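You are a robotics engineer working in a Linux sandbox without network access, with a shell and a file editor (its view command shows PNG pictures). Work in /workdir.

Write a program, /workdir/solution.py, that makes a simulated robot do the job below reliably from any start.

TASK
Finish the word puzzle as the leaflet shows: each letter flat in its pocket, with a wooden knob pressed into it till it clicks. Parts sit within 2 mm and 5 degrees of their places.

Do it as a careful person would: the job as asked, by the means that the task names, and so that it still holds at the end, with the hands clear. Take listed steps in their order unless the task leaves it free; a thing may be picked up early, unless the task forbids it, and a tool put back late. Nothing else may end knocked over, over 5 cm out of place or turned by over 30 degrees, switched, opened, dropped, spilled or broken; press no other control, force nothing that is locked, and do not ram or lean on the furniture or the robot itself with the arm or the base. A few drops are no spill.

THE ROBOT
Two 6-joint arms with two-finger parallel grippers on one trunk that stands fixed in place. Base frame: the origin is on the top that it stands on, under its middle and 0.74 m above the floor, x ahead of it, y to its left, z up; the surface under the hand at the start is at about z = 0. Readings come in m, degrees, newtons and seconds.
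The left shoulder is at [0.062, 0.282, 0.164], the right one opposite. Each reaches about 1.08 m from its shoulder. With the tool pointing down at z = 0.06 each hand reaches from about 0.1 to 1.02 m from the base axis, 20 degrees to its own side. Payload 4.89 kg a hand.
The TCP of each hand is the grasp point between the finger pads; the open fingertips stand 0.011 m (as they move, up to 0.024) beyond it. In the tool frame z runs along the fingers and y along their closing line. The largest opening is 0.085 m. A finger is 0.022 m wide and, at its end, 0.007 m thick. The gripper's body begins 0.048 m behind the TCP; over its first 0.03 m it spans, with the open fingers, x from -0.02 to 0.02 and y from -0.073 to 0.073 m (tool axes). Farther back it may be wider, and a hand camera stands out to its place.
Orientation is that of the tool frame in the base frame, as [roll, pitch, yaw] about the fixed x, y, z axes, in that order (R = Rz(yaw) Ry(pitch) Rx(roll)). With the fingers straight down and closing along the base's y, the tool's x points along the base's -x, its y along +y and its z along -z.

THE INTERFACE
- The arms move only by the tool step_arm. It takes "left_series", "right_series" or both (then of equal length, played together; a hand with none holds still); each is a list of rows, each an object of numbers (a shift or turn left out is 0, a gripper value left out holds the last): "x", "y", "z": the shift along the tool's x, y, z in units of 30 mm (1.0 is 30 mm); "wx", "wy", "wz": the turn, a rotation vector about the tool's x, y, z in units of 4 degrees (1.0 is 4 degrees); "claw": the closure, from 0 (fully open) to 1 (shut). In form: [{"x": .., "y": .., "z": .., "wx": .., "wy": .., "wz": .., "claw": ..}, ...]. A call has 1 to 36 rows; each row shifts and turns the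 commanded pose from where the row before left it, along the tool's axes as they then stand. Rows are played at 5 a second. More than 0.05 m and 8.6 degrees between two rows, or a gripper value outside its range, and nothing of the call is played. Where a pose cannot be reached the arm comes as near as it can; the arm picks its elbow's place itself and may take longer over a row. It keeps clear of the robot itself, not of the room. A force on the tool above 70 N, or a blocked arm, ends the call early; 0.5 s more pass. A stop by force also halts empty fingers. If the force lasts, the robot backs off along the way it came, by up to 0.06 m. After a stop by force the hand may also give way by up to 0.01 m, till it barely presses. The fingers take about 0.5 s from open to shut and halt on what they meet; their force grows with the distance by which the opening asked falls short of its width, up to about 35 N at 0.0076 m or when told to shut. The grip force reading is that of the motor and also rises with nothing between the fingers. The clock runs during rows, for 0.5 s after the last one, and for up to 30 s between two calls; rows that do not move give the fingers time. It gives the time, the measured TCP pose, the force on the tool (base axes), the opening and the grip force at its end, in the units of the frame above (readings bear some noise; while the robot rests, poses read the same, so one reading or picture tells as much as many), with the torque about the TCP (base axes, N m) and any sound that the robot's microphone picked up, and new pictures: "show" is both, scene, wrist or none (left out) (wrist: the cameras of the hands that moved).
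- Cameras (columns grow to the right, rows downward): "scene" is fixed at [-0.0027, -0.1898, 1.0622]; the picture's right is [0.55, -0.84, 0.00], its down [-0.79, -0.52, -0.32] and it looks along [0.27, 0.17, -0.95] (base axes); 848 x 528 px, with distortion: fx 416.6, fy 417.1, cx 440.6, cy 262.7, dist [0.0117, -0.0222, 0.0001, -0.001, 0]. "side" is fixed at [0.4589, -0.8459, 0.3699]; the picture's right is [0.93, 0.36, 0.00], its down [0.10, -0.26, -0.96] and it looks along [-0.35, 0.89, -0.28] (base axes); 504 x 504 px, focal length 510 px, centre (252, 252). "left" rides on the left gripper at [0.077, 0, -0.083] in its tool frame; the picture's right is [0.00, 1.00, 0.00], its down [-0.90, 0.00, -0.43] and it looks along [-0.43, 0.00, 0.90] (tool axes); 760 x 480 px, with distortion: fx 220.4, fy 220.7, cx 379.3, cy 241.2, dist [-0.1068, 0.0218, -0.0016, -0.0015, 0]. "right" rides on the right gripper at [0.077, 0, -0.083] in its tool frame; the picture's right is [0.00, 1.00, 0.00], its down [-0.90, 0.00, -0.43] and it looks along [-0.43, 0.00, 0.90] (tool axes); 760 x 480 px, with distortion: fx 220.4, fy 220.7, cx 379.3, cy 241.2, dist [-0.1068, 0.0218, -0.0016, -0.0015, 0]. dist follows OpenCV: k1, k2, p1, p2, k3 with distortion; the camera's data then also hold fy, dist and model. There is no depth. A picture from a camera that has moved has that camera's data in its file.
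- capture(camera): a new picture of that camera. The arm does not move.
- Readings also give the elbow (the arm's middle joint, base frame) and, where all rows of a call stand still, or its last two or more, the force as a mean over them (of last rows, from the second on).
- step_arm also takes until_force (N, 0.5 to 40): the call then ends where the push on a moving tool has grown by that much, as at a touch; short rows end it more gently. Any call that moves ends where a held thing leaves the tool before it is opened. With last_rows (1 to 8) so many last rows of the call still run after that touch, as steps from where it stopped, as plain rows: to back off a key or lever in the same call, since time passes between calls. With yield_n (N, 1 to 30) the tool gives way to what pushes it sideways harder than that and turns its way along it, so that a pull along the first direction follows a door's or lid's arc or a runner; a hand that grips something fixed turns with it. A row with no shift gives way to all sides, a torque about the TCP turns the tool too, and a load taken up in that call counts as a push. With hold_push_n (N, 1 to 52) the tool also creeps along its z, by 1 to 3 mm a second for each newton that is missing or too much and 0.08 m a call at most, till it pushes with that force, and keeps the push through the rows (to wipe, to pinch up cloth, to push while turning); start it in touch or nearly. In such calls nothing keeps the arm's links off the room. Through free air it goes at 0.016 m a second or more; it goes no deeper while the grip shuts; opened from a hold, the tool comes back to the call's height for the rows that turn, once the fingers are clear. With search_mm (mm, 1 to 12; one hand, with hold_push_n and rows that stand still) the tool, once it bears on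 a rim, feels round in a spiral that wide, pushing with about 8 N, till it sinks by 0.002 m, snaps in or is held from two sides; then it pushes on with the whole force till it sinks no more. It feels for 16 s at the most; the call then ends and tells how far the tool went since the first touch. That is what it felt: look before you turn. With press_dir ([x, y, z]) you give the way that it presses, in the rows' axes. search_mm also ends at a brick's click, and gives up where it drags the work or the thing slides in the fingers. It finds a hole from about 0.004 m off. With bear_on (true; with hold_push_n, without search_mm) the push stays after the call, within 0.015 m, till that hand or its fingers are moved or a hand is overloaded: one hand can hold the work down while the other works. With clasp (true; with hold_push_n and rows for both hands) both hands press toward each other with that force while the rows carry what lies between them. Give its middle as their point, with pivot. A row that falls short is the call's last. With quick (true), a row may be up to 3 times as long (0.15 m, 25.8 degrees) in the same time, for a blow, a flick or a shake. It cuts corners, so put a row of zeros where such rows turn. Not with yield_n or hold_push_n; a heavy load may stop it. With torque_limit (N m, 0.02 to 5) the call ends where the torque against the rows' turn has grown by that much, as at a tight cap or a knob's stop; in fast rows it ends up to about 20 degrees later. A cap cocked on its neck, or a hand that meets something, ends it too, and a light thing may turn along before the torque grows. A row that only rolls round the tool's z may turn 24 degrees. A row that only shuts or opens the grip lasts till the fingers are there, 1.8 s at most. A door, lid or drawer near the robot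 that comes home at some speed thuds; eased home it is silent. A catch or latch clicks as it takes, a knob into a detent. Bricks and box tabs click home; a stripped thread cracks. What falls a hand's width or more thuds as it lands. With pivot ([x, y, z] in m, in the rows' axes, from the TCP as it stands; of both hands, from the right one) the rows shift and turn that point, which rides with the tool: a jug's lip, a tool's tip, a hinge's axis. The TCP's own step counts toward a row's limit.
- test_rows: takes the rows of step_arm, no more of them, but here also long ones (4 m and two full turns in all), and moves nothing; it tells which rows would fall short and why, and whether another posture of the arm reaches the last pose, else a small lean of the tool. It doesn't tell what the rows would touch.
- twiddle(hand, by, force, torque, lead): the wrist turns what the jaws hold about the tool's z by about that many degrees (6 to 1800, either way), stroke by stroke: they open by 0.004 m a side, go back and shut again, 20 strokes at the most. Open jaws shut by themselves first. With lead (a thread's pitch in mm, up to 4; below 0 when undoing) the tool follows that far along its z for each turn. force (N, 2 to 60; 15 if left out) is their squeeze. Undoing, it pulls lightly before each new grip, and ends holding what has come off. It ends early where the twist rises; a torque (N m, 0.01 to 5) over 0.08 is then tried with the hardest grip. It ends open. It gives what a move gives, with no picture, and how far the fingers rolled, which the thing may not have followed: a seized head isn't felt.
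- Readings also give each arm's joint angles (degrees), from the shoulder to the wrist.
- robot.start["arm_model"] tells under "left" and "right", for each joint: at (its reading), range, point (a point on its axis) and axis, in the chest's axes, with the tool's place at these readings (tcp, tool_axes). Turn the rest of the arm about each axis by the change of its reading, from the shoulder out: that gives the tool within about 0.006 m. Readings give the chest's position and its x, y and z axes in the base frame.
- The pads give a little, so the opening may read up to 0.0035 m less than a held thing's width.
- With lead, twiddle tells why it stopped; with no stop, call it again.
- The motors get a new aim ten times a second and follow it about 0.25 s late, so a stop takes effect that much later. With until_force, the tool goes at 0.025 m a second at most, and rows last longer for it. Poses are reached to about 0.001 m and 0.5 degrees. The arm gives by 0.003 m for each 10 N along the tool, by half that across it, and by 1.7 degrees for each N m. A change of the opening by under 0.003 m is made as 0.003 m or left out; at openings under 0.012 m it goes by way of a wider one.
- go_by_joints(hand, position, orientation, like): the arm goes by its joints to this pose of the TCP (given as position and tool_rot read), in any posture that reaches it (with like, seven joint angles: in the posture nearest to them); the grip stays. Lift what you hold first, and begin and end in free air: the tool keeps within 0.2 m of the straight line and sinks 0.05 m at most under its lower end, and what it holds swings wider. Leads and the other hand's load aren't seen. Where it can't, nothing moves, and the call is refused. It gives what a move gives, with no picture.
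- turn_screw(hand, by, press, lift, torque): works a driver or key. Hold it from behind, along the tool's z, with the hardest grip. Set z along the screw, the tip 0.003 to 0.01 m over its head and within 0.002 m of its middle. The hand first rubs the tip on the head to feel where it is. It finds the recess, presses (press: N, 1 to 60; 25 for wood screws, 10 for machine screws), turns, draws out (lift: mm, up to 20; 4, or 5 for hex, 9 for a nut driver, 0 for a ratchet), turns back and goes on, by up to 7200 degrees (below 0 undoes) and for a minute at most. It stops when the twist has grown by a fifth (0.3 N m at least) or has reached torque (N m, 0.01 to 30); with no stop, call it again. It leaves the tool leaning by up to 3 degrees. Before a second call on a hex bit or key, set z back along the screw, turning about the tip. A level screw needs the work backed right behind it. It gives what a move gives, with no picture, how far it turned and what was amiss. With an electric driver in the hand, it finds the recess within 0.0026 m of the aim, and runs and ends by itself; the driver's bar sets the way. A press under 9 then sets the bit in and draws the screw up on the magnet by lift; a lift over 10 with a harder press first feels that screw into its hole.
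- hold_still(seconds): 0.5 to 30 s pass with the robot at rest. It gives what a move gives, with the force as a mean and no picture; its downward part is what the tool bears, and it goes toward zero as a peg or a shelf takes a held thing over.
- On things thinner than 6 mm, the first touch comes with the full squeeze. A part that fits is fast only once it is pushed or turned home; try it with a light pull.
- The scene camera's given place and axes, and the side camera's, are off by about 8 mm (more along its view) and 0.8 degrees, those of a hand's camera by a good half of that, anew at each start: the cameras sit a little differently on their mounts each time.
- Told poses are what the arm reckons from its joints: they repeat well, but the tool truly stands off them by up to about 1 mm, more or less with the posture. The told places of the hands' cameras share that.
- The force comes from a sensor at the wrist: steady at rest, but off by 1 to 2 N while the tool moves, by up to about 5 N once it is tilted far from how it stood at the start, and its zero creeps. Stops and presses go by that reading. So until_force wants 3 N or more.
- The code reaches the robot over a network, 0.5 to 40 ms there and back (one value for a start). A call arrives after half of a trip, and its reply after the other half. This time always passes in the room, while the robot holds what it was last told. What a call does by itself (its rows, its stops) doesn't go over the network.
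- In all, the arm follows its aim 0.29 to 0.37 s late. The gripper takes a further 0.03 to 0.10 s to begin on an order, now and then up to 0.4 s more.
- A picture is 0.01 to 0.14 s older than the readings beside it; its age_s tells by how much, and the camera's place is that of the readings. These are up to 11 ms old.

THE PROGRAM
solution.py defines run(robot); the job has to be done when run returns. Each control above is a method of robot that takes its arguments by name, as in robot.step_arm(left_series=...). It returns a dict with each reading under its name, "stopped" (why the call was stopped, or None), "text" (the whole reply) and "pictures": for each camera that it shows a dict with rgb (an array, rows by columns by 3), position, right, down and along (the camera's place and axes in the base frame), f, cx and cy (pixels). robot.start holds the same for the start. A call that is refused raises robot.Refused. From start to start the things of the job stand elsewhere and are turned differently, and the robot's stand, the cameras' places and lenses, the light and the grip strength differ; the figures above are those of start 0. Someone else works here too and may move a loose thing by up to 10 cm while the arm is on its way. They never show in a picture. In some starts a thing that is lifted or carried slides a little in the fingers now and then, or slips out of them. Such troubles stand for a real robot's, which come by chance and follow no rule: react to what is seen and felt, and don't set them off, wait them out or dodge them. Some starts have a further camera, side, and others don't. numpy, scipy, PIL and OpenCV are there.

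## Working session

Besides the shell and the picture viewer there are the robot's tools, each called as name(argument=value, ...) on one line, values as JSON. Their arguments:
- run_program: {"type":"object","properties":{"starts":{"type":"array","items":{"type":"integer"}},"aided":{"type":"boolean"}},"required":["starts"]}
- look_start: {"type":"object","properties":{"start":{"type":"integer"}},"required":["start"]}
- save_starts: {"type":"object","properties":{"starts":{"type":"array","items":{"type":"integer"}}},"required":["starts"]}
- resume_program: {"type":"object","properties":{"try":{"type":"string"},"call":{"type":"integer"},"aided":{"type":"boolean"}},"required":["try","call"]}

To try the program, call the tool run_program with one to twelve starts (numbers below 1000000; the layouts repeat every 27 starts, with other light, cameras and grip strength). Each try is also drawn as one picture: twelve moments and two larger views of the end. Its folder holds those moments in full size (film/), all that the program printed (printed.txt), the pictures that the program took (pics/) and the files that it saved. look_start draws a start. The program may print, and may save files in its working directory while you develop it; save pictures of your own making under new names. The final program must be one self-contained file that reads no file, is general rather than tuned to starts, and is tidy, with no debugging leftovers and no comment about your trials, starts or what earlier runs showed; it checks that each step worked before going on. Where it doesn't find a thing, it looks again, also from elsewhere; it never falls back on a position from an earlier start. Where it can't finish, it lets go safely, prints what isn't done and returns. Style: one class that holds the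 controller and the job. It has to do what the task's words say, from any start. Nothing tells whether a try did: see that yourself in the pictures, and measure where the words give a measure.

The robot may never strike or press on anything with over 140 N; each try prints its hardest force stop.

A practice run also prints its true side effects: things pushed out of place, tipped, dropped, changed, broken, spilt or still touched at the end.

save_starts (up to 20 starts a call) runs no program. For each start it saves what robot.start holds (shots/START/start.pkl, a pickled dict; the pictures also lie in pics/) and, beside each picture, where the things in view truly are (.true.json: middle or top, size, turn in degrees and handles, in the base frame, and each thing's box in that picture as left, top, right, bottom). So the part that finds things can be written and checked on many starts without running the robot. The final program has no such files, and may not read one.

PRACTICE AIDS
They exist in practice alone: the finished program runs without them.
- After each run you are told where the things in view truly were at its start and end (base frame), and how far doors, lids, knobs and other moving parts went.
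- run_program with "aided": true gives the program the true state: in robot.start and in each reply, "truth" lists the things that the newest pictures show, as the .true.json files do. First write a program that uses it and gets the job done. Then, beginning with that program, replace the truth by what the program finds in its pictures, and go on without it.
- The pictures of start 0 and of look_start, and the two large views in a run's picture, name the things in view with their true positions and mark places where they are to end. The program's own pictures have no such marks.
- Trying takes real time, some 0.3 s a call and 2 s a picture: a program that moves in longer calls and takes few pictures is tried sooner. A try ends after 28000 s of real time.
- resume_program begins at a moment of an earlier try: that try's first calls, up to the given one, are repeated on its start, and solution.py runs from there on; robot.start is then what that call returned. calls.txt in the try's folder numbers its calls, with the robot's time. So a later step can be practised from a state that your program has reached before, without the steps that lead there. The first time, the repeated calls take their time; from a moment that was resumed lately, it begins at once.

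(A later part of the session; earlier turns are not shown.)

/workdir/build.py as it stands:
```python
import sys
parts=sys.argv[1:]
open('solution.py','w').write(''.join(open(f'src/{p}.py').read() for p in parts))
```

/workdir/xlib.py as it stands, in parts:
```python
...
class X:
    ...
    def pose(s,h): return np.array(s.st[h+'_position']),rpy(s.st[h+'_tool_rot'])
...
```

```bash
cd /workdir && cat > lg.sh <<'E'
#!/bin/bash
# brief log: lg.sh RUN
grep -v -e "| touch |" -e "seated \[err" -e "^    holds" -e "^    board" /workdir/runs/$1/log.txt | sed -e 's/tyaw [-0-9.]* //' -e 's/stopped in row [0-9]* (\(right\|left\) hand): //' -e 's/; the commanded pose[^|]*//' -e 's/  */ /g' | uniq | cut -c1-${2:-170}
E
./lg.sh 015_start3 | sed -n '8,62p'; echo; ./lg.sh 015_start0 | sed -n '3,90p'
```

```text
 lower short 2.5 lay_in
inspect [218.6 164.2 11. ] v16-18 t92.0
inspect [ 168. -185.4 7. ] v19-21 t101.2
 knob(159.2,-189.0,8.1 y16.8 d6.1) [err [1.8 0.6 1.2] tilt 83]
take right knob(159.2,-189.0,8.1 y16.8 d6.1) az-163 lean20 w15.0 open27.0 cost2.1 v22
 <come 0.98> lower short -0.6 take
 lower short 3.9 set_down
inspect [ 231.3 -180.5 7. ] v23-25 t132.3
 knob(224.5,-175.5,7.6 y-30.5 d7.5) [err [ 1.2 -0. -0.5] tilt 83]
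take right knob(224.5,-175.5,7.6 y-30.5 d7.5) az-30 lean52 w15.0 open27.0 cost3.2 v26
 <come 0.98> lower short -0.8 take
 <look 0.00> <look 0.91> in hand v27 w14.4 [-1.5 1.5 -0.1 0. -1.5 -1.3] knob(211.0,175.0,90.6 y-101.3 d88.0) [err [1.9 0.7 0.6] tilt 1]
 lower short 4.4 stand_in
 send hold_push_n=8 | | [218. 159.4 51.2] w14.4 [-0.3 -1.9 6.6]
inspect [212.1 173.5 31.1] v28-30 t175.0
 knob(219.9,152.2,23.3 y107.2 d9.9) [err [ 2.3 0.7 -1.3] tilt 83]
take right knob(219.9,152.2,23.3 y107.2 d9.9) az107 lean0 w15.0 open27.0 cost0.8 v31
 <come 0.90> lower short 0.3 take
 lower short 4.0 set_down
inspect [409.9 271.3 6.2] v32-34 t209.4
 knob(410.8,265.0,7.9 y92.3 d7.1) [err [ 1.4 -0.1 0.8] tilt 83]
take right knob(410.8,265.0,7.9 y92.3 d7.1) az92 lean52 w15.0 open27.0 cost3.1 v35
 <come 0.98> lower short -0.1 take
 <look 0.81> <look 0.85> in hand v36 w14.4 [-0.1 -0.3 -0. -0. 0.2 -0.4] knob(212.1,174.7,88.4 y14.8 d89.2) [err [1.2 0.7 0.4] tilt 1]
 lower short 3.8 stand_in
 send hold_push_n=8 | | [202.1 188.5 51.7] w14.4 [-0.9 -0.4 7.3]
inspect [210.2 174.9 30.5] v37-39 t244.7
 knob(209.1,201.0,18.5 y-68.5 d0.6) [err [ 2.4 1.6 -0.6] tilt 90]
take right knob(209.1,201.0,18.5 y-68.5 d0.6) az-68 lean0 w15.0 open27.0 cost1.2 v40
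 <come 0.59> lower short 0.2 take
 lower short 4.3 set_down
inspect [410.6 269.8 6.7] v41-43 t277.9
 knob(412.3,278.5,8.1 y-64.7 d5.8) [err [1.1 0.4 0.2] tilt 83]
take right knob(412.3,278.5,8.1 y-64.7 d5.8) az-65 lean38 w15.0 open27.0 cost5.6 v44
 <come 0.98> lower short -0.1 take
 <look 0.00> <look 0.00> in hand v45 w14.9 [-0. 0. -0. 0. 0. 0.] knob(211.3,174.6,88.2 y47.3 d89.7) [err [ 0.3 -0.4 1.2] tilt 2]
Setback at the P: a part has shifted in the fingers.
 lower short 0.2 recover
inspect [416.1 272.8 7.4] v46-48 t314.1
 knob(419.6,281.9,8.1 y-71.4 d6.4) [err [1.5 0.4 0.2] tilt 83]
take right knob(419.6,281.9,8.1 y-71.4 d6.4) az-71 lean0 w15.0 open27.0 cost0.0 v49
 <come 0.98> lower short 0.4 take
 lower short 4.7 set_down
inspect [380.1 299. 6.9] v50-52 t341.8
 knob(377.7,306.2,8.1 y-60.4 d6.7) [err [2.1 0.4 0. ] tilt 83]
take right knob(377.7,306.2,8.1 y-60.4 d6.7) az-60 lean38 w15.0 open27.0 cost5.4 v53
 <come 0.98> lower short -0.6 take
 <look 0.00> <look 0.00> in hand v54 w14.4 [ 0.2 0. 0. 0. -0. 0.1] knob(211.2,173.8,88.1 y85.8 d89.9) [err [ 1.2 -0.2 0.1] tilt 1]
Setback at the P: a part has shifted in the fingers.
 lower short 0.2 recover
inspect [381.9 297.8 7.3] v55-57 t373.5
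 knob(379.0,305.6,7.8 y-60.7 d7.1) [err [ 2.3 0.8 -0.3] tilt 83]
take right knob(379.0,305.6,7.8 y-60.7 d7.1) az-61 lean38 w15.0 open27.0 cost5.3 v58
 <come 0.98> lower short 0.4 take
 <look 0.00> <look 0.00> in hand v59 w14.4 [ 0. 0. 0. 0. -0. 0.] knob(211.0,174.8,88.6 y-73.5 d89.9) [err [-0. -0.3 0.6] tilt 1]

inspect [195.3 103.3 12.2] v11-13 t59.2
 knob(185.9,99.6,17.4 y24.2 d24.1) [err [ 0.4 -1. 0.7] tilt 67]
 knob(257.9,31.8,18.9 y133.7 d6.9) [err [-1.3 0.3 0.9] tilt 83]
take right knob(185.9,99.6,17.4 y24.2 d24.1) az-156 lean0 w15.0 open27.0 cost1.6 v14
 <come 0.88> lower short -0.2 take
 lower short 4.5 set_down
inspect [ 59.6 -132.3 5.5] v15-17 t93.9
 P(67.1,-137.9,-0.0 y134.3 d0.0 r0.0) [err [ 0.7 -0.2 -0.5] tilt 0]
take right P(67.1,-137.9,-0.0 y134.3 d0.0 r0.0) az-136 lean0 w45.3 open57.3 cost0.4 v18
 <come 0.92> lower short -0.6 take
 <look 0.71> <look 0.80> in hand v19 w45.2 [ 0.7 2.1 -0.1 0.6 0. 2.9] P(219.2,170.9,55.5 y-87.2 d-0.1 r0.5) [err [ 2.9 -1. -0. ] tilt 0]
 lower short 4.0 lay_in
inspect [219.2 162.6 12.5] v20-22 t129.1
inspect [290.9 270.9 7.1] v23-25 t137.2
 knob(284.9,266.4,8.2 y30.6 d7.4) [err [ 1.6 -1.1 0. ] tilt 83]
take right knob(284.9,266.4,8.2 y30.6 d7.4) az31 lean52 w15.0 open27.0 cost3.2 v26
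 <come 0.98> lower short 0.2 take
 <look 0.74> <look 0.82> in hand v27 w14.4 [ 0.5 -0. 0. 0. -0.2 0.5] knob(210.1,172.6,87.4 y76.2 d89.1) [err [ 0.2 -0.3 -0.6] tilt 1]
 lower short 2.6 stand_in
 send hold_push_n=8 | | [226.3 177.7 51.5] w14.4 [ 0.2 -0.4 6. ]
 <stan 0.84> <stan 0.85>inspect [211. 173.4 28.9] v28-30 t176.0
 knob(212.0,172.4,38.0 y-177.8 d83.0) [err [ 0.9 -0.6 1.1] tilt 5]
press P
 lower short 6.5 press
 send hold_push_n=22 | | snap [211.5 173.5 62.5] w0.0 [-2.5 -1.8 17.2]
 ASTRAY [-0.1 0.9 9.4 -0.3 0.1 -0. ] [ 63. 26. 101.6 127.6 90.1 -147.1]
PRESSED P True 188.6
inspect [252.4 37.6 18. ] v31-33 t193.6
 knob(262.0,31.1,18.9 y145.5 d6.7) [err [ 2.6 -1.9 -0.1] tilt 83]
take right knob(262.0,31.1,18.9 y145.5 d6.7) az146 lean0 w15.0 open27.0 cost0.8 v34
 <come 0.71> lower short 0.1 take
 lower short 4.0 set_down
inspect [130.7 302.8 5.5] v35-37 t232.2
 L(137.6,295.7,-0.0 y173.6 d0.0 r0.0) [err [ 1.8 -0.8 -0.5] tilt 0]
 knob(73.5,369.9,7.9 y20.2 d6.9) [err [-28.1 222. 0.8] tilt 83]
take right L(137.6,295.7,-0.0 y173.6 d0.0 r0.0) az-96 lean0 w15.5 open27.5 cost0.8 v38
 <come 0.90> lower short 0.0 take
 <look 0.73> <look 0.77> in hand v39 w15.7 [ 0.5 1.3 -0.1 0.2 -0.1 -1.3] L(217.1,107.9,55.2 y-91.2 d-0.1 r0.5) [err [ 0.8 0.1 -0.2] tilt 0]
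 lower short 2.9 lay_in
inspect [209.4 102.1 11.5] v40-42 t268.1
 knob(241.9,125.5,18.6 y-178.5 d7.4) [err [ 23. -47.8 -6.6] tilt 4]
take right knob(241.9,125.5,18.6 y-178.5 d7.4) az2 lean0 w15.0 open27.0 cost4.8 v43
 <come 0.34>Setback at the L: a part is not where it was.
inspect [234. 125.3 17.6] v44-46 t279.2
 L(216.4,109.7,7.4 y-90.5 d8.6 r-3.9) [err [ 1.7 0.2 -0.3] tilt 0]
take right L(216.4,109.7,7.4 y-90.5 d8.6 r-3.9) az89 lean0 w65.0 open77.0 cost1.4 v47
 <come 0.80> lower short 0.0 take
 <look 0.77> <look 0.85> in hand v48 w65.5 [-0.3 3.4 0. 0. -0.4 -3.2] L(219.9,109.3,55.7 y-93.4 d-0.4 r0.1) [err [2. 1.5 0.3] tilt 9]
 lower short 9.1 lay_in
 <look 0.75> <look 0.84> in hand v49 w65.5 [ 0.9 -0.8 0. -0.2 -0.3 -0.6] L(216.7,106.7,55.8 y-90.9 d-0.2 r0.1) [err [ 1.5 0.9 -1.7] tilt 13]
 lower short 8.4 lay_in
 <look 0.70> <look 0.83> in hand v50 w65.5 [ 1.1 0.2 0.7 -3.1 -6.3 -1. ] L(217.0,106.4,55.9 y-90.7 d-6.7 r-3.0) [err [ 2.1 0.2 -1. ] tilt 18]
 lower short 10.3 lay_in
 <look 0.80> <look 0.81> in hand v51 w65.5 [ 0.4 -0.3 0. 0.1 -0.1 -0.2] L(216.2,108.0,55.3 y-90.2 d-0.5 r-0.0) [err [ 1.2 0.2 -2.1] tilt 18]
 lower short 9.5 lay_in
 <look 0.81> <look 0.81> in hand v52 w65.5 [-0. -0.3 0. 0.1 -0.1 0.3] L(218.0,107.8,55.3 y-90.4 d-0.2 r0.3) [err [ 0.9 0.9 -2.1] tilt 19]
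 lower short 9.6 lay_in
 <look 0.81> <look 0.81> in hand v53 w65.5 [ 0.4 -0.2 0. 0. -0.1 0.2] L(215.8,107.6,54.8 y-90.2 d-0.2 r0.3) [err [ 1.7 -0.2 -2.6] tilt 20]
 lower short 9.3 lay_in
Setback at the L: the L does not go into its pocket.
 lower short 4.6 recover
inspect [212. 101.5 18.7] v54-56 t384.3
 L(219.2,105.6,11.2 y-90.5 d-0.0 r-0.0) [err [ 2.1 -0.3 -0.3] tilt 0]
 knob(211.6,89.5,19.0 y2.3 d6.6) [err [ 9.5 -83.2 -6. ] tilt 3]
take right L(219.2,105.6,11.2 y-90.5 d-0.0 r-0.0) az90 lean0 w65.0 open77.0 cost1.9 v57
 <come 0.79> lower short 0.3 take
 lower short 4.8 set_down
inspect [219.5 89.8 18.1] v58-60 t413.0
inspect [230.8 299.7 5.7] v61-63 t419.7
 L(238.7,305.6,-0.0 y-89.0 d0.0 r0.0) [err [ 0.9 -0.3 -0.5] tilt 0]
take right L(238.7,305.6,-0.0 y-89.0 d0.0 r0.0) az-179 lean0 w15.5 open27.5 cost0.8 v64
 <come 0.94> lower short 0.6 take
 <look 0.87> <look 0.93> in hand v65 w15.7 [ 0.1 -0.4 0.1 0.1 -0.1 0.6] L(216.6,107.9,55.4 y-89.8 d-0.2 r0.1) [err [ 0.6 0. -0.1] tilt 0]
 lower short 2.5 lay_in
inspect [209.9 102.3 11. ] v66-68 t450.7
Setback at the L: no picture can be taken of a part.
Not finished, as too many setbacks at the L. Still to do: L, A, Y.
```

```bash
cd /workdir && ls && wc -l src/* && cat mk.sh && cat src/a_geom.py src/b_shapes.py
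```

```text
an1.py
boardavg.npy
body.py
build.py
c005.npy
cal.pkl
cal1.py
cal2.py
cal3.py
d1.py
d2.py
ds.py
dv.py
ed.py
fake.py
g1.py
gaps.py
kin.py
lay.py
lg.sh
log.txt
lv.py
mk.sh
mont.py
pics
pk.pkl
pv.py
runs
shots
solution.py
src
src_bak1
start0
summ.py
t1.py
t10.py
t11.py
t2.py
t3.py
t4.py
t5.py
t6.py
t7.py
t8.py
t9.py
tg.py
v
vc.py
xlib.py
  281 src/a_geom.py
  168 src/b_shapes.py
  232 src/c_camera.py
  121 src/d_find.py
  114 src/d_grips.py
   51 src/dev_collect.py
   22 src/dev_collect2.py
   77 src/dev_log.py
  186 src/e_motion.py
  418 src/f_job.py
 1670 total
#!/bin/bash
cd /workdir && python build.py a_geom b_shapes c_camera d_find d_grips e_motion f_job "$@" && python -c "import solution"
"""Finishes the PLAY word puzzle: each letter into its pocket, then a knob into it, as the leaflet orders."""
import itertools
from types import SimpleNamespace as Record

import cv2
import numpy as np
from scipy.spatial.transform import Rotation

MM = 1e-3
UP = np.array([0.0, 0.0, 1.0])


def altered(record, **changes):
    return Record(**{**vars(record), **changes})


# ---------------------------------------------------------------- geometry (m, degrees; poses are 4 x 4)

def length(v):
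    return np.linalg.norm(v, axis=-1)


def unit(v):
    return v / (length(v)[..., None] + 1e-12)


def dot(a, b):
    return np.sum(a * b, axis=-1)


def vec(*parts):
    return np.stack(np.broadcast_arrays(*parts), axis=-1).astype(float)


def grid(*axes):
    return vec(*np.meshgrid(*axes, indexing="ij")).reshape(-1, len(axes))


def wrap(angle):
    return (angle + 180.0) % 360.0 - 180.0


def heading(azimuth, dip=0.0):
    """Unit vector of an azimuth and a dip below the horizontal."""
    a, d = np.radians(azimuth), np.radians(dip)
    return vec(np.cos(a) * np.cos(d), np.sin(a) * np.cos(d), -np.sin(d))


def azimuth_of(v):
    return np.degrees(np.arctan2(v[..., 1], v[..., 0]))


def frame(origin, azimuth=0.0, dip=0.0):
    """Pose whose x has that azimuth and dip, and whose y is level."""
    return from_axes(origin, heading(azimuth, dip), heading(azimuth, dip - 90.0))


def tool_frame(origin, azimuth, lean=0.0):
    """Tool pose with the camera toward an azimuth; a positive lean points the fingers that way too."""
    return from_axes(origin, heading(azimuth, -lean), heading(azimuth, 90.0 - lean))


def from_axes(origin, x, z):
    origin, x, z = np.broadcast_arrays(origin, x, z)
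    pose = np.zeros(x.shape[:-1] + (4, 4))
    pose[..., :3, :] = np.stack([x, np.cross(z, x), z, origin], -1)
    pose[..., 3, 3] = 1.0
    return pose


def from_twist(twist):
    """Pose of a shift and a rotation vector."""
    turn = Rotation.from_rotvec(twist[3:], degrees=True).as_matrix()
    return from_axes(twist[:3], turn[:, 0], turn[:, 2])


def to_twist(pose):
    return np.r_[place(pose), Rotation.from_matrix(pose[:3, :3]).as_rotvec(degrees=True)]


def place(pose):
    return pose[..., :3, 3]


def yaw(pose):
    return azimuth_of(pose[..., :3, 0])


def dip_of(pose):
    return -np.degrees(np.arcsin(np.clip(pose[..., 2, 0], -1, 1)))


def shifted(pose, shift):
    return frame(shift) @ pose


def carried(pose, points):
    """Points (n, 3) given in a pose's own axes, in the axes that the pose is given in."""
    return points @ np.swapaxes(pose[..., :3, :3], -1, -2) + place(pose)[..., None, :]


inverse = np.linalg.inv


def segment_gap(a0, a1, b0, b1):
    """Least distance between the segments a0-a1 and b0-b1."""
    u, v, w = a1 - a0, b1 - b0, a0 - b0
    uu, vv, uv, uw, vw = dot(u, u) + 1e-12, dot(v, v) + 1e-12, dot(u, v), dot(u, w), dot(v, w)
    s = np.clip((uv * vw - vv * uw) / (uu * vv - uv * uv + 1e-14), 0, 1)
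    t = np.clip((uv * s + vw) / vv, 0, 1)
    s = np.clip((uv * t - uw) / uu, 0, 1)
    return length(w + s[..., None] * u - t[..., None] * v)


def sample(image, pixels, method=cv2.INTER_LINEAR):
    """An image's values at pixels (..., 2), given as (column, row)."""
    flat = np.float32(pixels).reshape(-1, 2)
    rows = np.resize(flat, (len(flat) // 256 + 1, 256, 2))
    values = cv2.remap(image, rows, None, method, borderMode=cv2.BORDER_REPLICATE)
    return values.reshape(-1, *image.shape[2:])[:len(flat)].reshape(pixels.shape[:-1] + image.shape[2:])


def outline_gap(shape, points):
    """How far outside a flat shape's outline points lie, given in its own axes."""
    return sample(shape.distance, points[..., 1::-1] / MM + len(shape.distance) // 2)


def solid(pose, half, rounding=0.0, shape=None):
    """A box of those half sizes, grown by a rounding; with a shape, only what lies within its outline."""
    return Record(pose=pose, half=np.array(half, float), rounding=rounding, shape=shape)


def solid_gap(points, solids, reach=0.05):
    """Distance of points (..., 3) from the nearest solid, negative inside; exact up to the reach."""
    flat = points.reshape(-1, 3)
    gap = np.full(len(flat), reach)
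    for body in solids:
        local = (flat - place(body.pose)) @ body.pose[:3, :3]
        out = np.abs(local) - body.half
        near = np.flatnonzero(np.maximum(np.maximum(out[:, 0], out[:, 1]), out[:, 2]) < body.rounding + reach)
        out = out[near] if body.shape is None else vec(outline_gap(body.shape, local[near]), out[near, 2])
        gap[near] = np.minimum(gap[near], length(np.maximum(out, 0)) + np.minimum(out.max(-1), 0) - body.rounding)
    return gap.reshape(points.shape[:-1])


def ground(points, solids, inset=0.0):
    """Height of the table, or of the flat things on it, under points."""
    height = np.zeros(points.shape[:-1])
    for body in solids:
        if body.shape is not None:
            over = outline_gap(body.shape, carried(inverse(body.pose), points)) < -inset
            height = np.maximum(height, over * (place(body.pose)[2] + body.half[2]))
    return height


# ---------------------------------------------------------------- the robot

MIRROR = {"right": np.array([1.0, 1.0, 1.0]), "left": np.array([1.0, -1.0, 1.0])}
OTHER = {"right": "left", "left": "right"}
SHOULDER = np.array([0.06, -0.42, 0.164])
JOINT_LOW = np.array([-167.0, -92.0, 10.0, -62.0, 14.0, -171.0])
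JOINT_HIGH = np.array([167.0, 109.0, 156.0, 269.0, 166.0, 171.0])
DRAWN_IN = np.array([0.0, -35.0, 100.0, 65.0, 90.0, 0.0])
PARKED = np.array([-165.0, -10.0, 90.0, 80.0, 90.0, 0.0])
FULL_OPENING = 0.0852
PAD_HALF_WIDTH = 0.011
CAMERA = np.array([0.077, 0.0, -0.083])
MAST = Record(a=np.array([[-0.015, 0, 0.0], [-0.11, 0.014, 0.11], [-0.11, -0.014, 0.11], [-0.02, 0, 0.11]]),
              b=np.array([[-0.015, 0, 0.05], [0.054, 0.014, 0.11], [0.054, -0.014, 0.11], [-0.2, 0, 1.05]]),
              radius=np.array([0.05, 0.014, 0.014, 0.03]))
JOINT_COST = np.array([0.02, 0.02, 0.02, 0.01, 0.01, 0.01])
HOVER = 0.05
TABLE = solid(frame(-UP), [2.0, 2.0, 1.0])
TRAVEL_FLOOR = solid(frame(-UP), [2.0, 2.0, 1.043])


def fingertip(opening):
    """How far the fingertips stand beyond the TCP."""
    return np.sqrt(0.0575 ** 2 - (opening / 2 - 0.0055) ** 2) - 0.033


def arm_chain(hand, q):
    """Points and directions along an arm for joint angles q (..., 6), in the base frame."""
    _, q2, q3, q4, q5, q6 = np.moveaxis(np.radians(q), -1, 0)[..., None]
    out, side = heading(q[..., 0]), heading(q[..., 0] + 90.0)
    upper = np.sin(q2) * out + np.cos(q2) * UP
    fore = np.sin(q2 + q3) * out + np.cos(q2 + q3) * UP
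    link = np.cos(q2 + q3 - q4) * out - np.sin(q2 + q3 - q4) * UP
    z = np.cross(side, link) * np.sin(q5) + side * np.cos(q5)
    x = -link * np.cos(q6) - np.cross(z, link) * np.sin(q6)
    elbow = SHOULDER + 0.425 * upper
    wrist = elbow + 0.392 * fore
    tcp = wrist + 0.134 * side + 0.1 * link + 0.242 * z
    m = MIRROR[hand]
    return Record(shoulder=SHOULDER * m + 0 * out, elbow=elbow * m, wrist=wrist * m, side=side * m, upper=upper * m,
                  link=link * m, tool=from_axes(tcp * m, x * m, z * m))


def joints_for(hand, tool):
    """Joint angles (..., 6) for tool poses, with the elbow up; NaN where out of reach or range."""
    m = MIRROR[hand]
    x, z = tool[..., :3, 0] * m, tool[..., :3, 2] * m
    w = place(tool) * m - 0.242 * z - SHOULDER
    with np.errstate(invalid="ignore", divide="ignore"):
        q1 = azimuth_of(w) - np.degrees(np.arcsin(0.134 / np.hypot(w[..., 0], w[..., 1])))
        out, side = heading(q1), heading(q1 + 90.0)
        link = unit(np.cross(z, side))
        w = w - 0.1 * link
        reach, rise = dot(w, out), w[..., 2]
        q3 = np.arccos((reach ** 2 + rise ** 2 - 0.425 ** 2 - 0.392 ** 2) / (2 * 0.425 * 0.392))
        q2 = np.arctan2(reach, rise) - np.arctan2(0.392 * np.sin(q3), 0.425 + 0.392 * np.cos(q3))
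        q4 = q2 + q3 - np.arctan2(-link[..., 2], dot(link, out))
        q6 = np.arctan2(-dot(x, np.cross(z, link)), -dot(x, link))
        q = np.degrees(vec(np.radians(q1), q2, q3, q4, np.arccos(dot(z, side)), q6))
        q[..., 3] = wrap(q[..., 3] - 104.0) + 104.0
        return np.where(np.all((q >= JOINT_LOW) & (q <= JOINT_HIGH), -1, keepdims=True), q, np.nan)


def arm_capsules(hand, q, opening):
    """An arm as capsules: foot, shoulder, upper arm, elbow, forearm, two wrist links, then the hand's parts."""
    c = arm_chain(hand, q)
    bend = c.wrist + 0.134 * c.side
    half = opening / 2

    def tool(*point):
        return carried(c.tool, vec(*point)[..., None, :])[..., 0, :]

    parts = [(c.shoulder - 0.12 * UP, c.shoulder + 0.019 * UP, 0.062),
             (c.shoulder + 0.038 * c.side, c.shoulder + 0.158 * c.side, 0.06),
             (c.shoulder + 0.138 * c.side, c.shoulder + 0.138 * c.side + 0.4 * c.upper, 0.05),
             (c.elbow + 0.027 * c.side, c.elbow + 0.147 * c.side, 0.055),
             (c.elbow + 0.007 * c.side, c.wrist + 0.007 * c.side, 0.038),
             (c.wrist - 0.013 * c.side, c.wrist + 0.127 * c.side, 0.04),
             (bend - 0.01 * c.link, bend + 0.11 * c.link, 0.04),
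             (tool(0, 0, -0.262), tool(0, 0, -0.1), 0.04),
             (tool(0.082, -0.006, -0.094), tool(0.082, 0.006, -0.094), 0.024),
             (tool(-0.04, 0, -0.11), tool(-0.04, 0, -0.083), 0.016),
             (tool(0, -0.036 - 0.4 * half, -0.062), tool(0, 0.036 + 0.4 * half, -0.062), 0.021),
             (tool(0, -0.02 - 0.7 * half, -0.045), tool(0, -0.004 - half, -0.015), 0.016),
             (tool(0, 0.02 + 0.7 * half, -0.045), tool(0, 0.004 + half, -0.015), 0.016)]
    return Record(a=np.stack([a for a, _, _ in parts], -2), b=np.stack([b for _, b, _ in parts], -2),
                  radius=np.array([radius for _, _, radius in parts]), tool=c.tool)


def capsule_gap(one, some, other, others):
    """Least gap between some capsules of one body and some of another."""
    gaps = segment_gap(one.a[..., some, None, :], one.b[..., some, None, :],
                       other.a[..., None, others, :], other.b[..., None, others, :])
    return (gaps - one.radius[some, None] - other.radius[others]).min((-1, -2))


def finger_points(opening):
    """Points over the inner and outer faces of both fingers, in the tool's axes."""
    x, back, outer, side = grid(np.linspace(-1, 1, 5) * PAD_HALF_WIDTH, np.array([0, 5, 11, 19, 30]) * MM,
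                                [0, 1], [-1, 1]).T
    opening = np.asarray(opening)[..., None]
    return vec(x, side * (opening / 2 + outer * (0.0072 + 0.15 * back)), fingertip(opening) - back)


def clearance(hand, q, opening, solids, other_q=PARKED):
    """Room to spare for an arm in the postures q (n, 6); negative where it comes too near to anything."""
    arm, other = arm_capsules(hand, q, opening), arm_capsules(OTHER[hand], other_q, FULL_OPENING)
    balls = np.linspace(arm.a[:, 4:11], arm.b[:, 4:11], 5, axis=2)
    return np.min([capsule_gap(arm, np.s_[5:], arm, np.s_[:3]) - 0.036,
                   capsule_gap(arm, np.s_[8:], arm, np.s_[3:5]) - 0.02,
                   capsule_gap(arm, np.s_[2:], other, np.s_[:]) - 0.036,
                   capsule_gap(arm, np.s_[4:], MAST, np.s_[:]) - 0.007,
                   (solid_gap(balls, solids + [TABLE]) - arm.radius[4:11, None]).min((1, 2)) - 0.005,
                   solid_gap(carried(arm.tool, finger_points(opening)) + MM * UP, solids).min(1) - 1.2 * MM], 0)


def room(hand, tools, opening, solids, lifts=(0.0, 0.012, HOVER)):
    """The least clearance on the way straight down to tool poses (n, 4, 4); negative too where out of reach."""
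    spare, opening = np.ones(len(tools)), np.broadcast_to(opening, len(tools))
    for lift in lifts:
        q = joints_for(hand, shifted(tools, lift * UP))
        spare[np.isnan(q[:, 0])] = -1.0
        free = spare > 0
        if free.any():
            spare[free] = np.minimum(spare[free], clearance(hand, q[free], opening[free], solids))
    return spare


# ---------------------------------------------------------------- the puzzle's parts

WORD = "PLAY"
LETTER_THICKNESS = 11 * MM
STROKE_RADIUS = 7.75 * MM
POCKET_RADIUS = 8.75 * MM
POCKET_FLOOR = 5 * MM
BOARD_TOP = 11.2 * MM
BOARD_HALF = np.array([0.145, 0.055])
BLOCK_HALF = np.array([0.095, 0.022, 0.0086])
BOX_HALVES = np.array([[0.065, 0.095, 0.0275], [0.075, 0.1, 0.05]])
LEAFLET_HALF = np.array([0.152, 0.21, 0.04])
LEAFLET_SLOPE = 60.0
BOWL = np.radians(np.linspace(90, -90, 13))
STROKES = {"P": [[(0, -24.75), (0, 24.75), *vec(12.7 + 17.1 * np.cos(BOWL), 7.9 + 16.85 * np.sin(BOWL)), (0, -9)]],
           "L": [[(0, 24.75), (0, -24.75), (27.7, -24.75)]],
           "A": [[(-20.85, -24.75), (0, 24.75), (20.85, -24.75)], [(-16.3, -14), (16.3, -14)]],
           "Y": [[(-17.85, 24.75), (0, -2.2), (17.85, 24.75)], [(0, -2.2), (0, -24.75)]]}
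STROKES = {name: [np.array(line) * MM for line in lines] for name, lines in STROKES.items()}
POCKET = {name: frame(vec(x * MM, 0, POCKET_FLOOR)) for name, x in zip(WORD, (-112.9, -48.85, 32.15, 96.1))}
HOLE = {name: vec(0, y * MM, LETTER_THICKNESS) for name, y in zip(WORD, (-5.9, -8.0, 14.1, -0.15))}

# A knob's origin is the middle of its head and its x points to the peg: (x, radius) of head, neck and peg.
KNOB_PROFILE = [np.array(rings) * MM for rings in (
    [(-5.35, 4.7), (-3.3, 6.95), (-1.3, 7.8), (2, 7.9), (3.5, 7.4), (5.5, 6.4)],
    [(5.5, 6.28), (17.4, 6.25)], [(17.4, 3.2), (22, 3.05), (23.7, 1.8)])]
HEAD_RADIUS = 7.5 * MM
PEG_TIP = 23 * MM
PEG_ROOT = 17.2 * MM
HEAD_TOP = 5 * MM
LYING_DIP = 7.0
KNOB_RINGS = [np.concatenate([vec(x, *(r * heading(np.arange(0, 360, 15))[:, :2].T)) for x, r in rings])
              for rings in KNOB_PROFILE]
KNOB_POINTS = np.concatenate([vec(x, *(r * heading(np.arange(0, 360, 30))[:, :2].T)) for x, r in np.array(
    [(-5, 4.4), (-3, 6.7), (-1, 7.4), (2, 7.4), (5, 6), (9, 5.8), (13, 5.8), (17, 5.7), (20, 2.7), (23, 2.2)]) * MM])


def stroke_outline(lines, radius, filled=False):
    """Closed outlines (n, 3) round strokes: anticlockwise outside, clockwise in holes."""
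    pixel, middle = 0.1 * MM, np.array([1600, 700])
    canvas = np.zeros(2 * middle[::-1], np.uint8)
    cv2.polylines(canvas, [np.round(line / pixel + middle).astype(np.int32) for line in lines], False, 1)
    body = cv2.distanceTransform(1 - canvas, cv2.DIST_L2, cv2.DIST_MASK_PRECISE) <= radius / pixel + 0.5
    loops = cv2.findContours(body.astype(np.uint8), cv2.RETR_EXTERNAL if filled else cv2.RETR_LIST,
                             cv2.CHAIN_APPROX_NONE)[0]
    return [vec(*((loop[::-15, 0] - middle) * pixel).T, 0) for loop in loops]


def slab_outline(half, corner):
    return stroke_outline([np.array([[1, 1], [-1, 1], [-1, -1], [1, -1], [1, 1]]) * (half - corner)], corner, True)


def stencil(loops, angle, step, margin=0.0):
    """Outlines, turned by an angle and filled, as a grid of that step."""
    size = 2 * int((max(length(loop).max() for loop in loops) + margin) / step) + 5
    canvas = np.zeros((4 * size, 4 * size), np.float32)
    cv2.fillPoly(canvas, [np.round(carried(frame(0.0 * UP, angle), loop)[:, 1::-1] * 4 / step + 2 * size - 0.5)
                          .astype(np.int32) for loop in loops], 1)
    return cv2.resize(canvas, (size, size), interpolation=cv2.INTER_AREA)


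def flat_shape(colour, loops, top, wall=0.0, edged=np.s_[:]):
    """A flat thing: the outlines of its top face, its height, and how far its colour goes down its walls.

    Only the edged outlines are looked for in pictures.
    """
    inside = (cv2.resize(stencil(loops, 0, MM, 0.06), None, fx=3, fy=3) > 0.5).astype(np.uint8)
    distance = cv2.distanceTransform(1 - inside, cv2.DIST_L2, 5) - cv2.distanceTransform(inside, cv2.DIST_L2, 5)
    return Record(colour=colour, board=None, loops=loops, top=top, wall=wall, points=np.concatenate(loops[edged]),
                  along=np.concatenate([unit(np.roll(loop, -1, 0) - np.roll(loop, 1, 0)) for loop in loops[edged]]),
                  distance=distance[1::3, 1::3] * MM / 3)


def board_shape():
    pockets = [stroke_outline(STROKES[name], POCKET_RADIUS, True)[0][::-1] + place(POCKET[name]) * [1, 1, 0]
               for name in WORD]
    stars = [(corner + 3.3 * heading(np.arange(0, 360, 30))) * MM for corner in grid([-134, 134], [-43, 43], [0])]
    return flat_shape("wood", slab_outline(BOARD_HALF, 12.5 * MM) + pockets + stars, BOARD_TOP, edged=np.s_[:-4])


def knob_shape(board=None):
    """A knob; with the board's pose, the board's own edges are not taken for its contour."""
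    return Record(colour="wood", board=board, loops=None)


SHAPES = {name: flat_shape(name, stroke_outline(STROKES[name], STROKE_RADIUS), LETTER_THICKNESS, 9 * MM, np.s_[-1:])
          for name in WORD}
SHAPES["block"] = flat_shape("brown", slab_outline(BLOCK_HALF[:2], 4 * MM), 2 * BLOCK_HALF[2], 2 * BLOCK_HALF[2])
SHAPES["board"] = board_shape()
SHAPES["base"] = flat_shape("wood", slab_outline(BOARD_HALF, 12.5 * MM), POCKET_FLOOR)
SHAPES["stops"] = flat_shape("grey", [slab_outline(np.array(half) * MM, MM)[0] + vec(*middle, 0) * side * MM for side in (-1, 1)
                                      for middle, half in (((0, 62), (35, 6)), ((152, 0), (6, 25)))], 9 * MM)
SEATED = {name: altered(SHAPES[name], wall=5 * MM) for name in WORD}


def flat_solid(name, pose):
    shape = SHAPES[name]
    return solid(pose @ frame(shape.top / 2 * UP), [*np.abs(shape.points[:, :2]).max(0), shape.top / 2], shape=shape)


def knob_solids(pose):
    return [solid(pose @ frame(vec(x, 0, 0) * MM), vec(half, 0, 0) * MM, radius * MM)
            for x, half, radius in ((0.5, 0.5, 7.5), (9, 4, 6.2), (19, 2, 3))]


def part(name, pose, rank=1.0):
    """A thing on the table. Its rank is below 1 till it has been seen closely; it is fresh till a hand has worked."""
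    return Record(name=name, pose=pose, rank=rank, fresh=False, seated=False)


def solids_of(thing):
    return knob_solids(thing.pose) if thing.name == "knob" else [flat_solid(thing.name, thing.pose)]


def points_of(name):
    """Points over a thing's surface, in its own axes."""
    if name == "knob":
        return KNOB_POINTS
    return (SHAPES[name].points[::2, None] + [0 * UP, SHAPES[name].top * UP]).reshape(-1, 3)


def middle(thing):
    return carried(thing.pose, points_of(thing.name)).mean(0)


def rested(pose, solids):
    """A lying knob, let down on what is under it."""
    poses = frame(place(pose) * [1, 1, 0], yaw(pose), np.arange(-38, 45, 3))
    points = carried(poses, KNOB_POINTS)
    lift = (ground(points, solids, 1.2 * MM) - points[..., 2]).max(1)
    best = np.argmin(lift + 6 * MM * poses[:, 2, 0])
    return shifted(poses[best], lift[best] * UP)


def contour(shape, pose, eye):
    """Points on a thing's contour as seen from an eye, and the outward normals square to the lines of sight."""
    eye = carried(inverse(pose), eye[None])[0]
    if shape.loops is None:
        points, along = knob_contour(eye)
    else:
        facing = dot(np.cross(shape.along, UP), eye - shape.points) > 0
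        points, along = shape.points + (shape.top - shape.wall * facing)[:, None] * UP, shape.along
    return carried(pose, points), unit(np.cross(along, eye - points)) @ pose[:3, :3].T


def knob_contour(eye):
    """Points and tangents round the hulls of head, neck and peg, without those that another of them covers."""
    sight = frame(eye, azimuth_of(eye), -np.degrees(np.arcsin(unit(eye)[2])))

    def flattened(points):
        local = (points - eye) @ sight[:3, :3]
        return (local[:, 1:] * length(eye) / MM / -local[:, :1]).astype(np.float32)

    corners = [rings[cv2.convexHull(flattened(rings), returnPoints=False)[:, 0]] for rings in KNOB_RINGS]
    points, along = [], []
    for hull in corners:
        loop = np.r_[hull, hull[:1]]
        run = np.r_[0, np.cumsum(length(np.diff(flattened(loop), axis=0)))]
        marks = vec(*(np.interp(np.arange(0, run[-1], 1.2), run, column) for column in loop.T))
        free = np.ones(len(marks), bool)
        for other in (flattened(other) for other in corners if other is not hull):
            edges, offsets = np.roll(other, -1, 0) - other, flattened(marks)[:, None] - other
            free &= (dot(offsets[..., ::-1] * [1, -1], unit(edges)) < -0.3).any(1)
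        points.append(marks[free])
        along.append(unit(np.roll(marks, -1, 0) - np.roll(marks, 1, 0))[free])
    return np.concatenate(points), np.concatenate(along)
```

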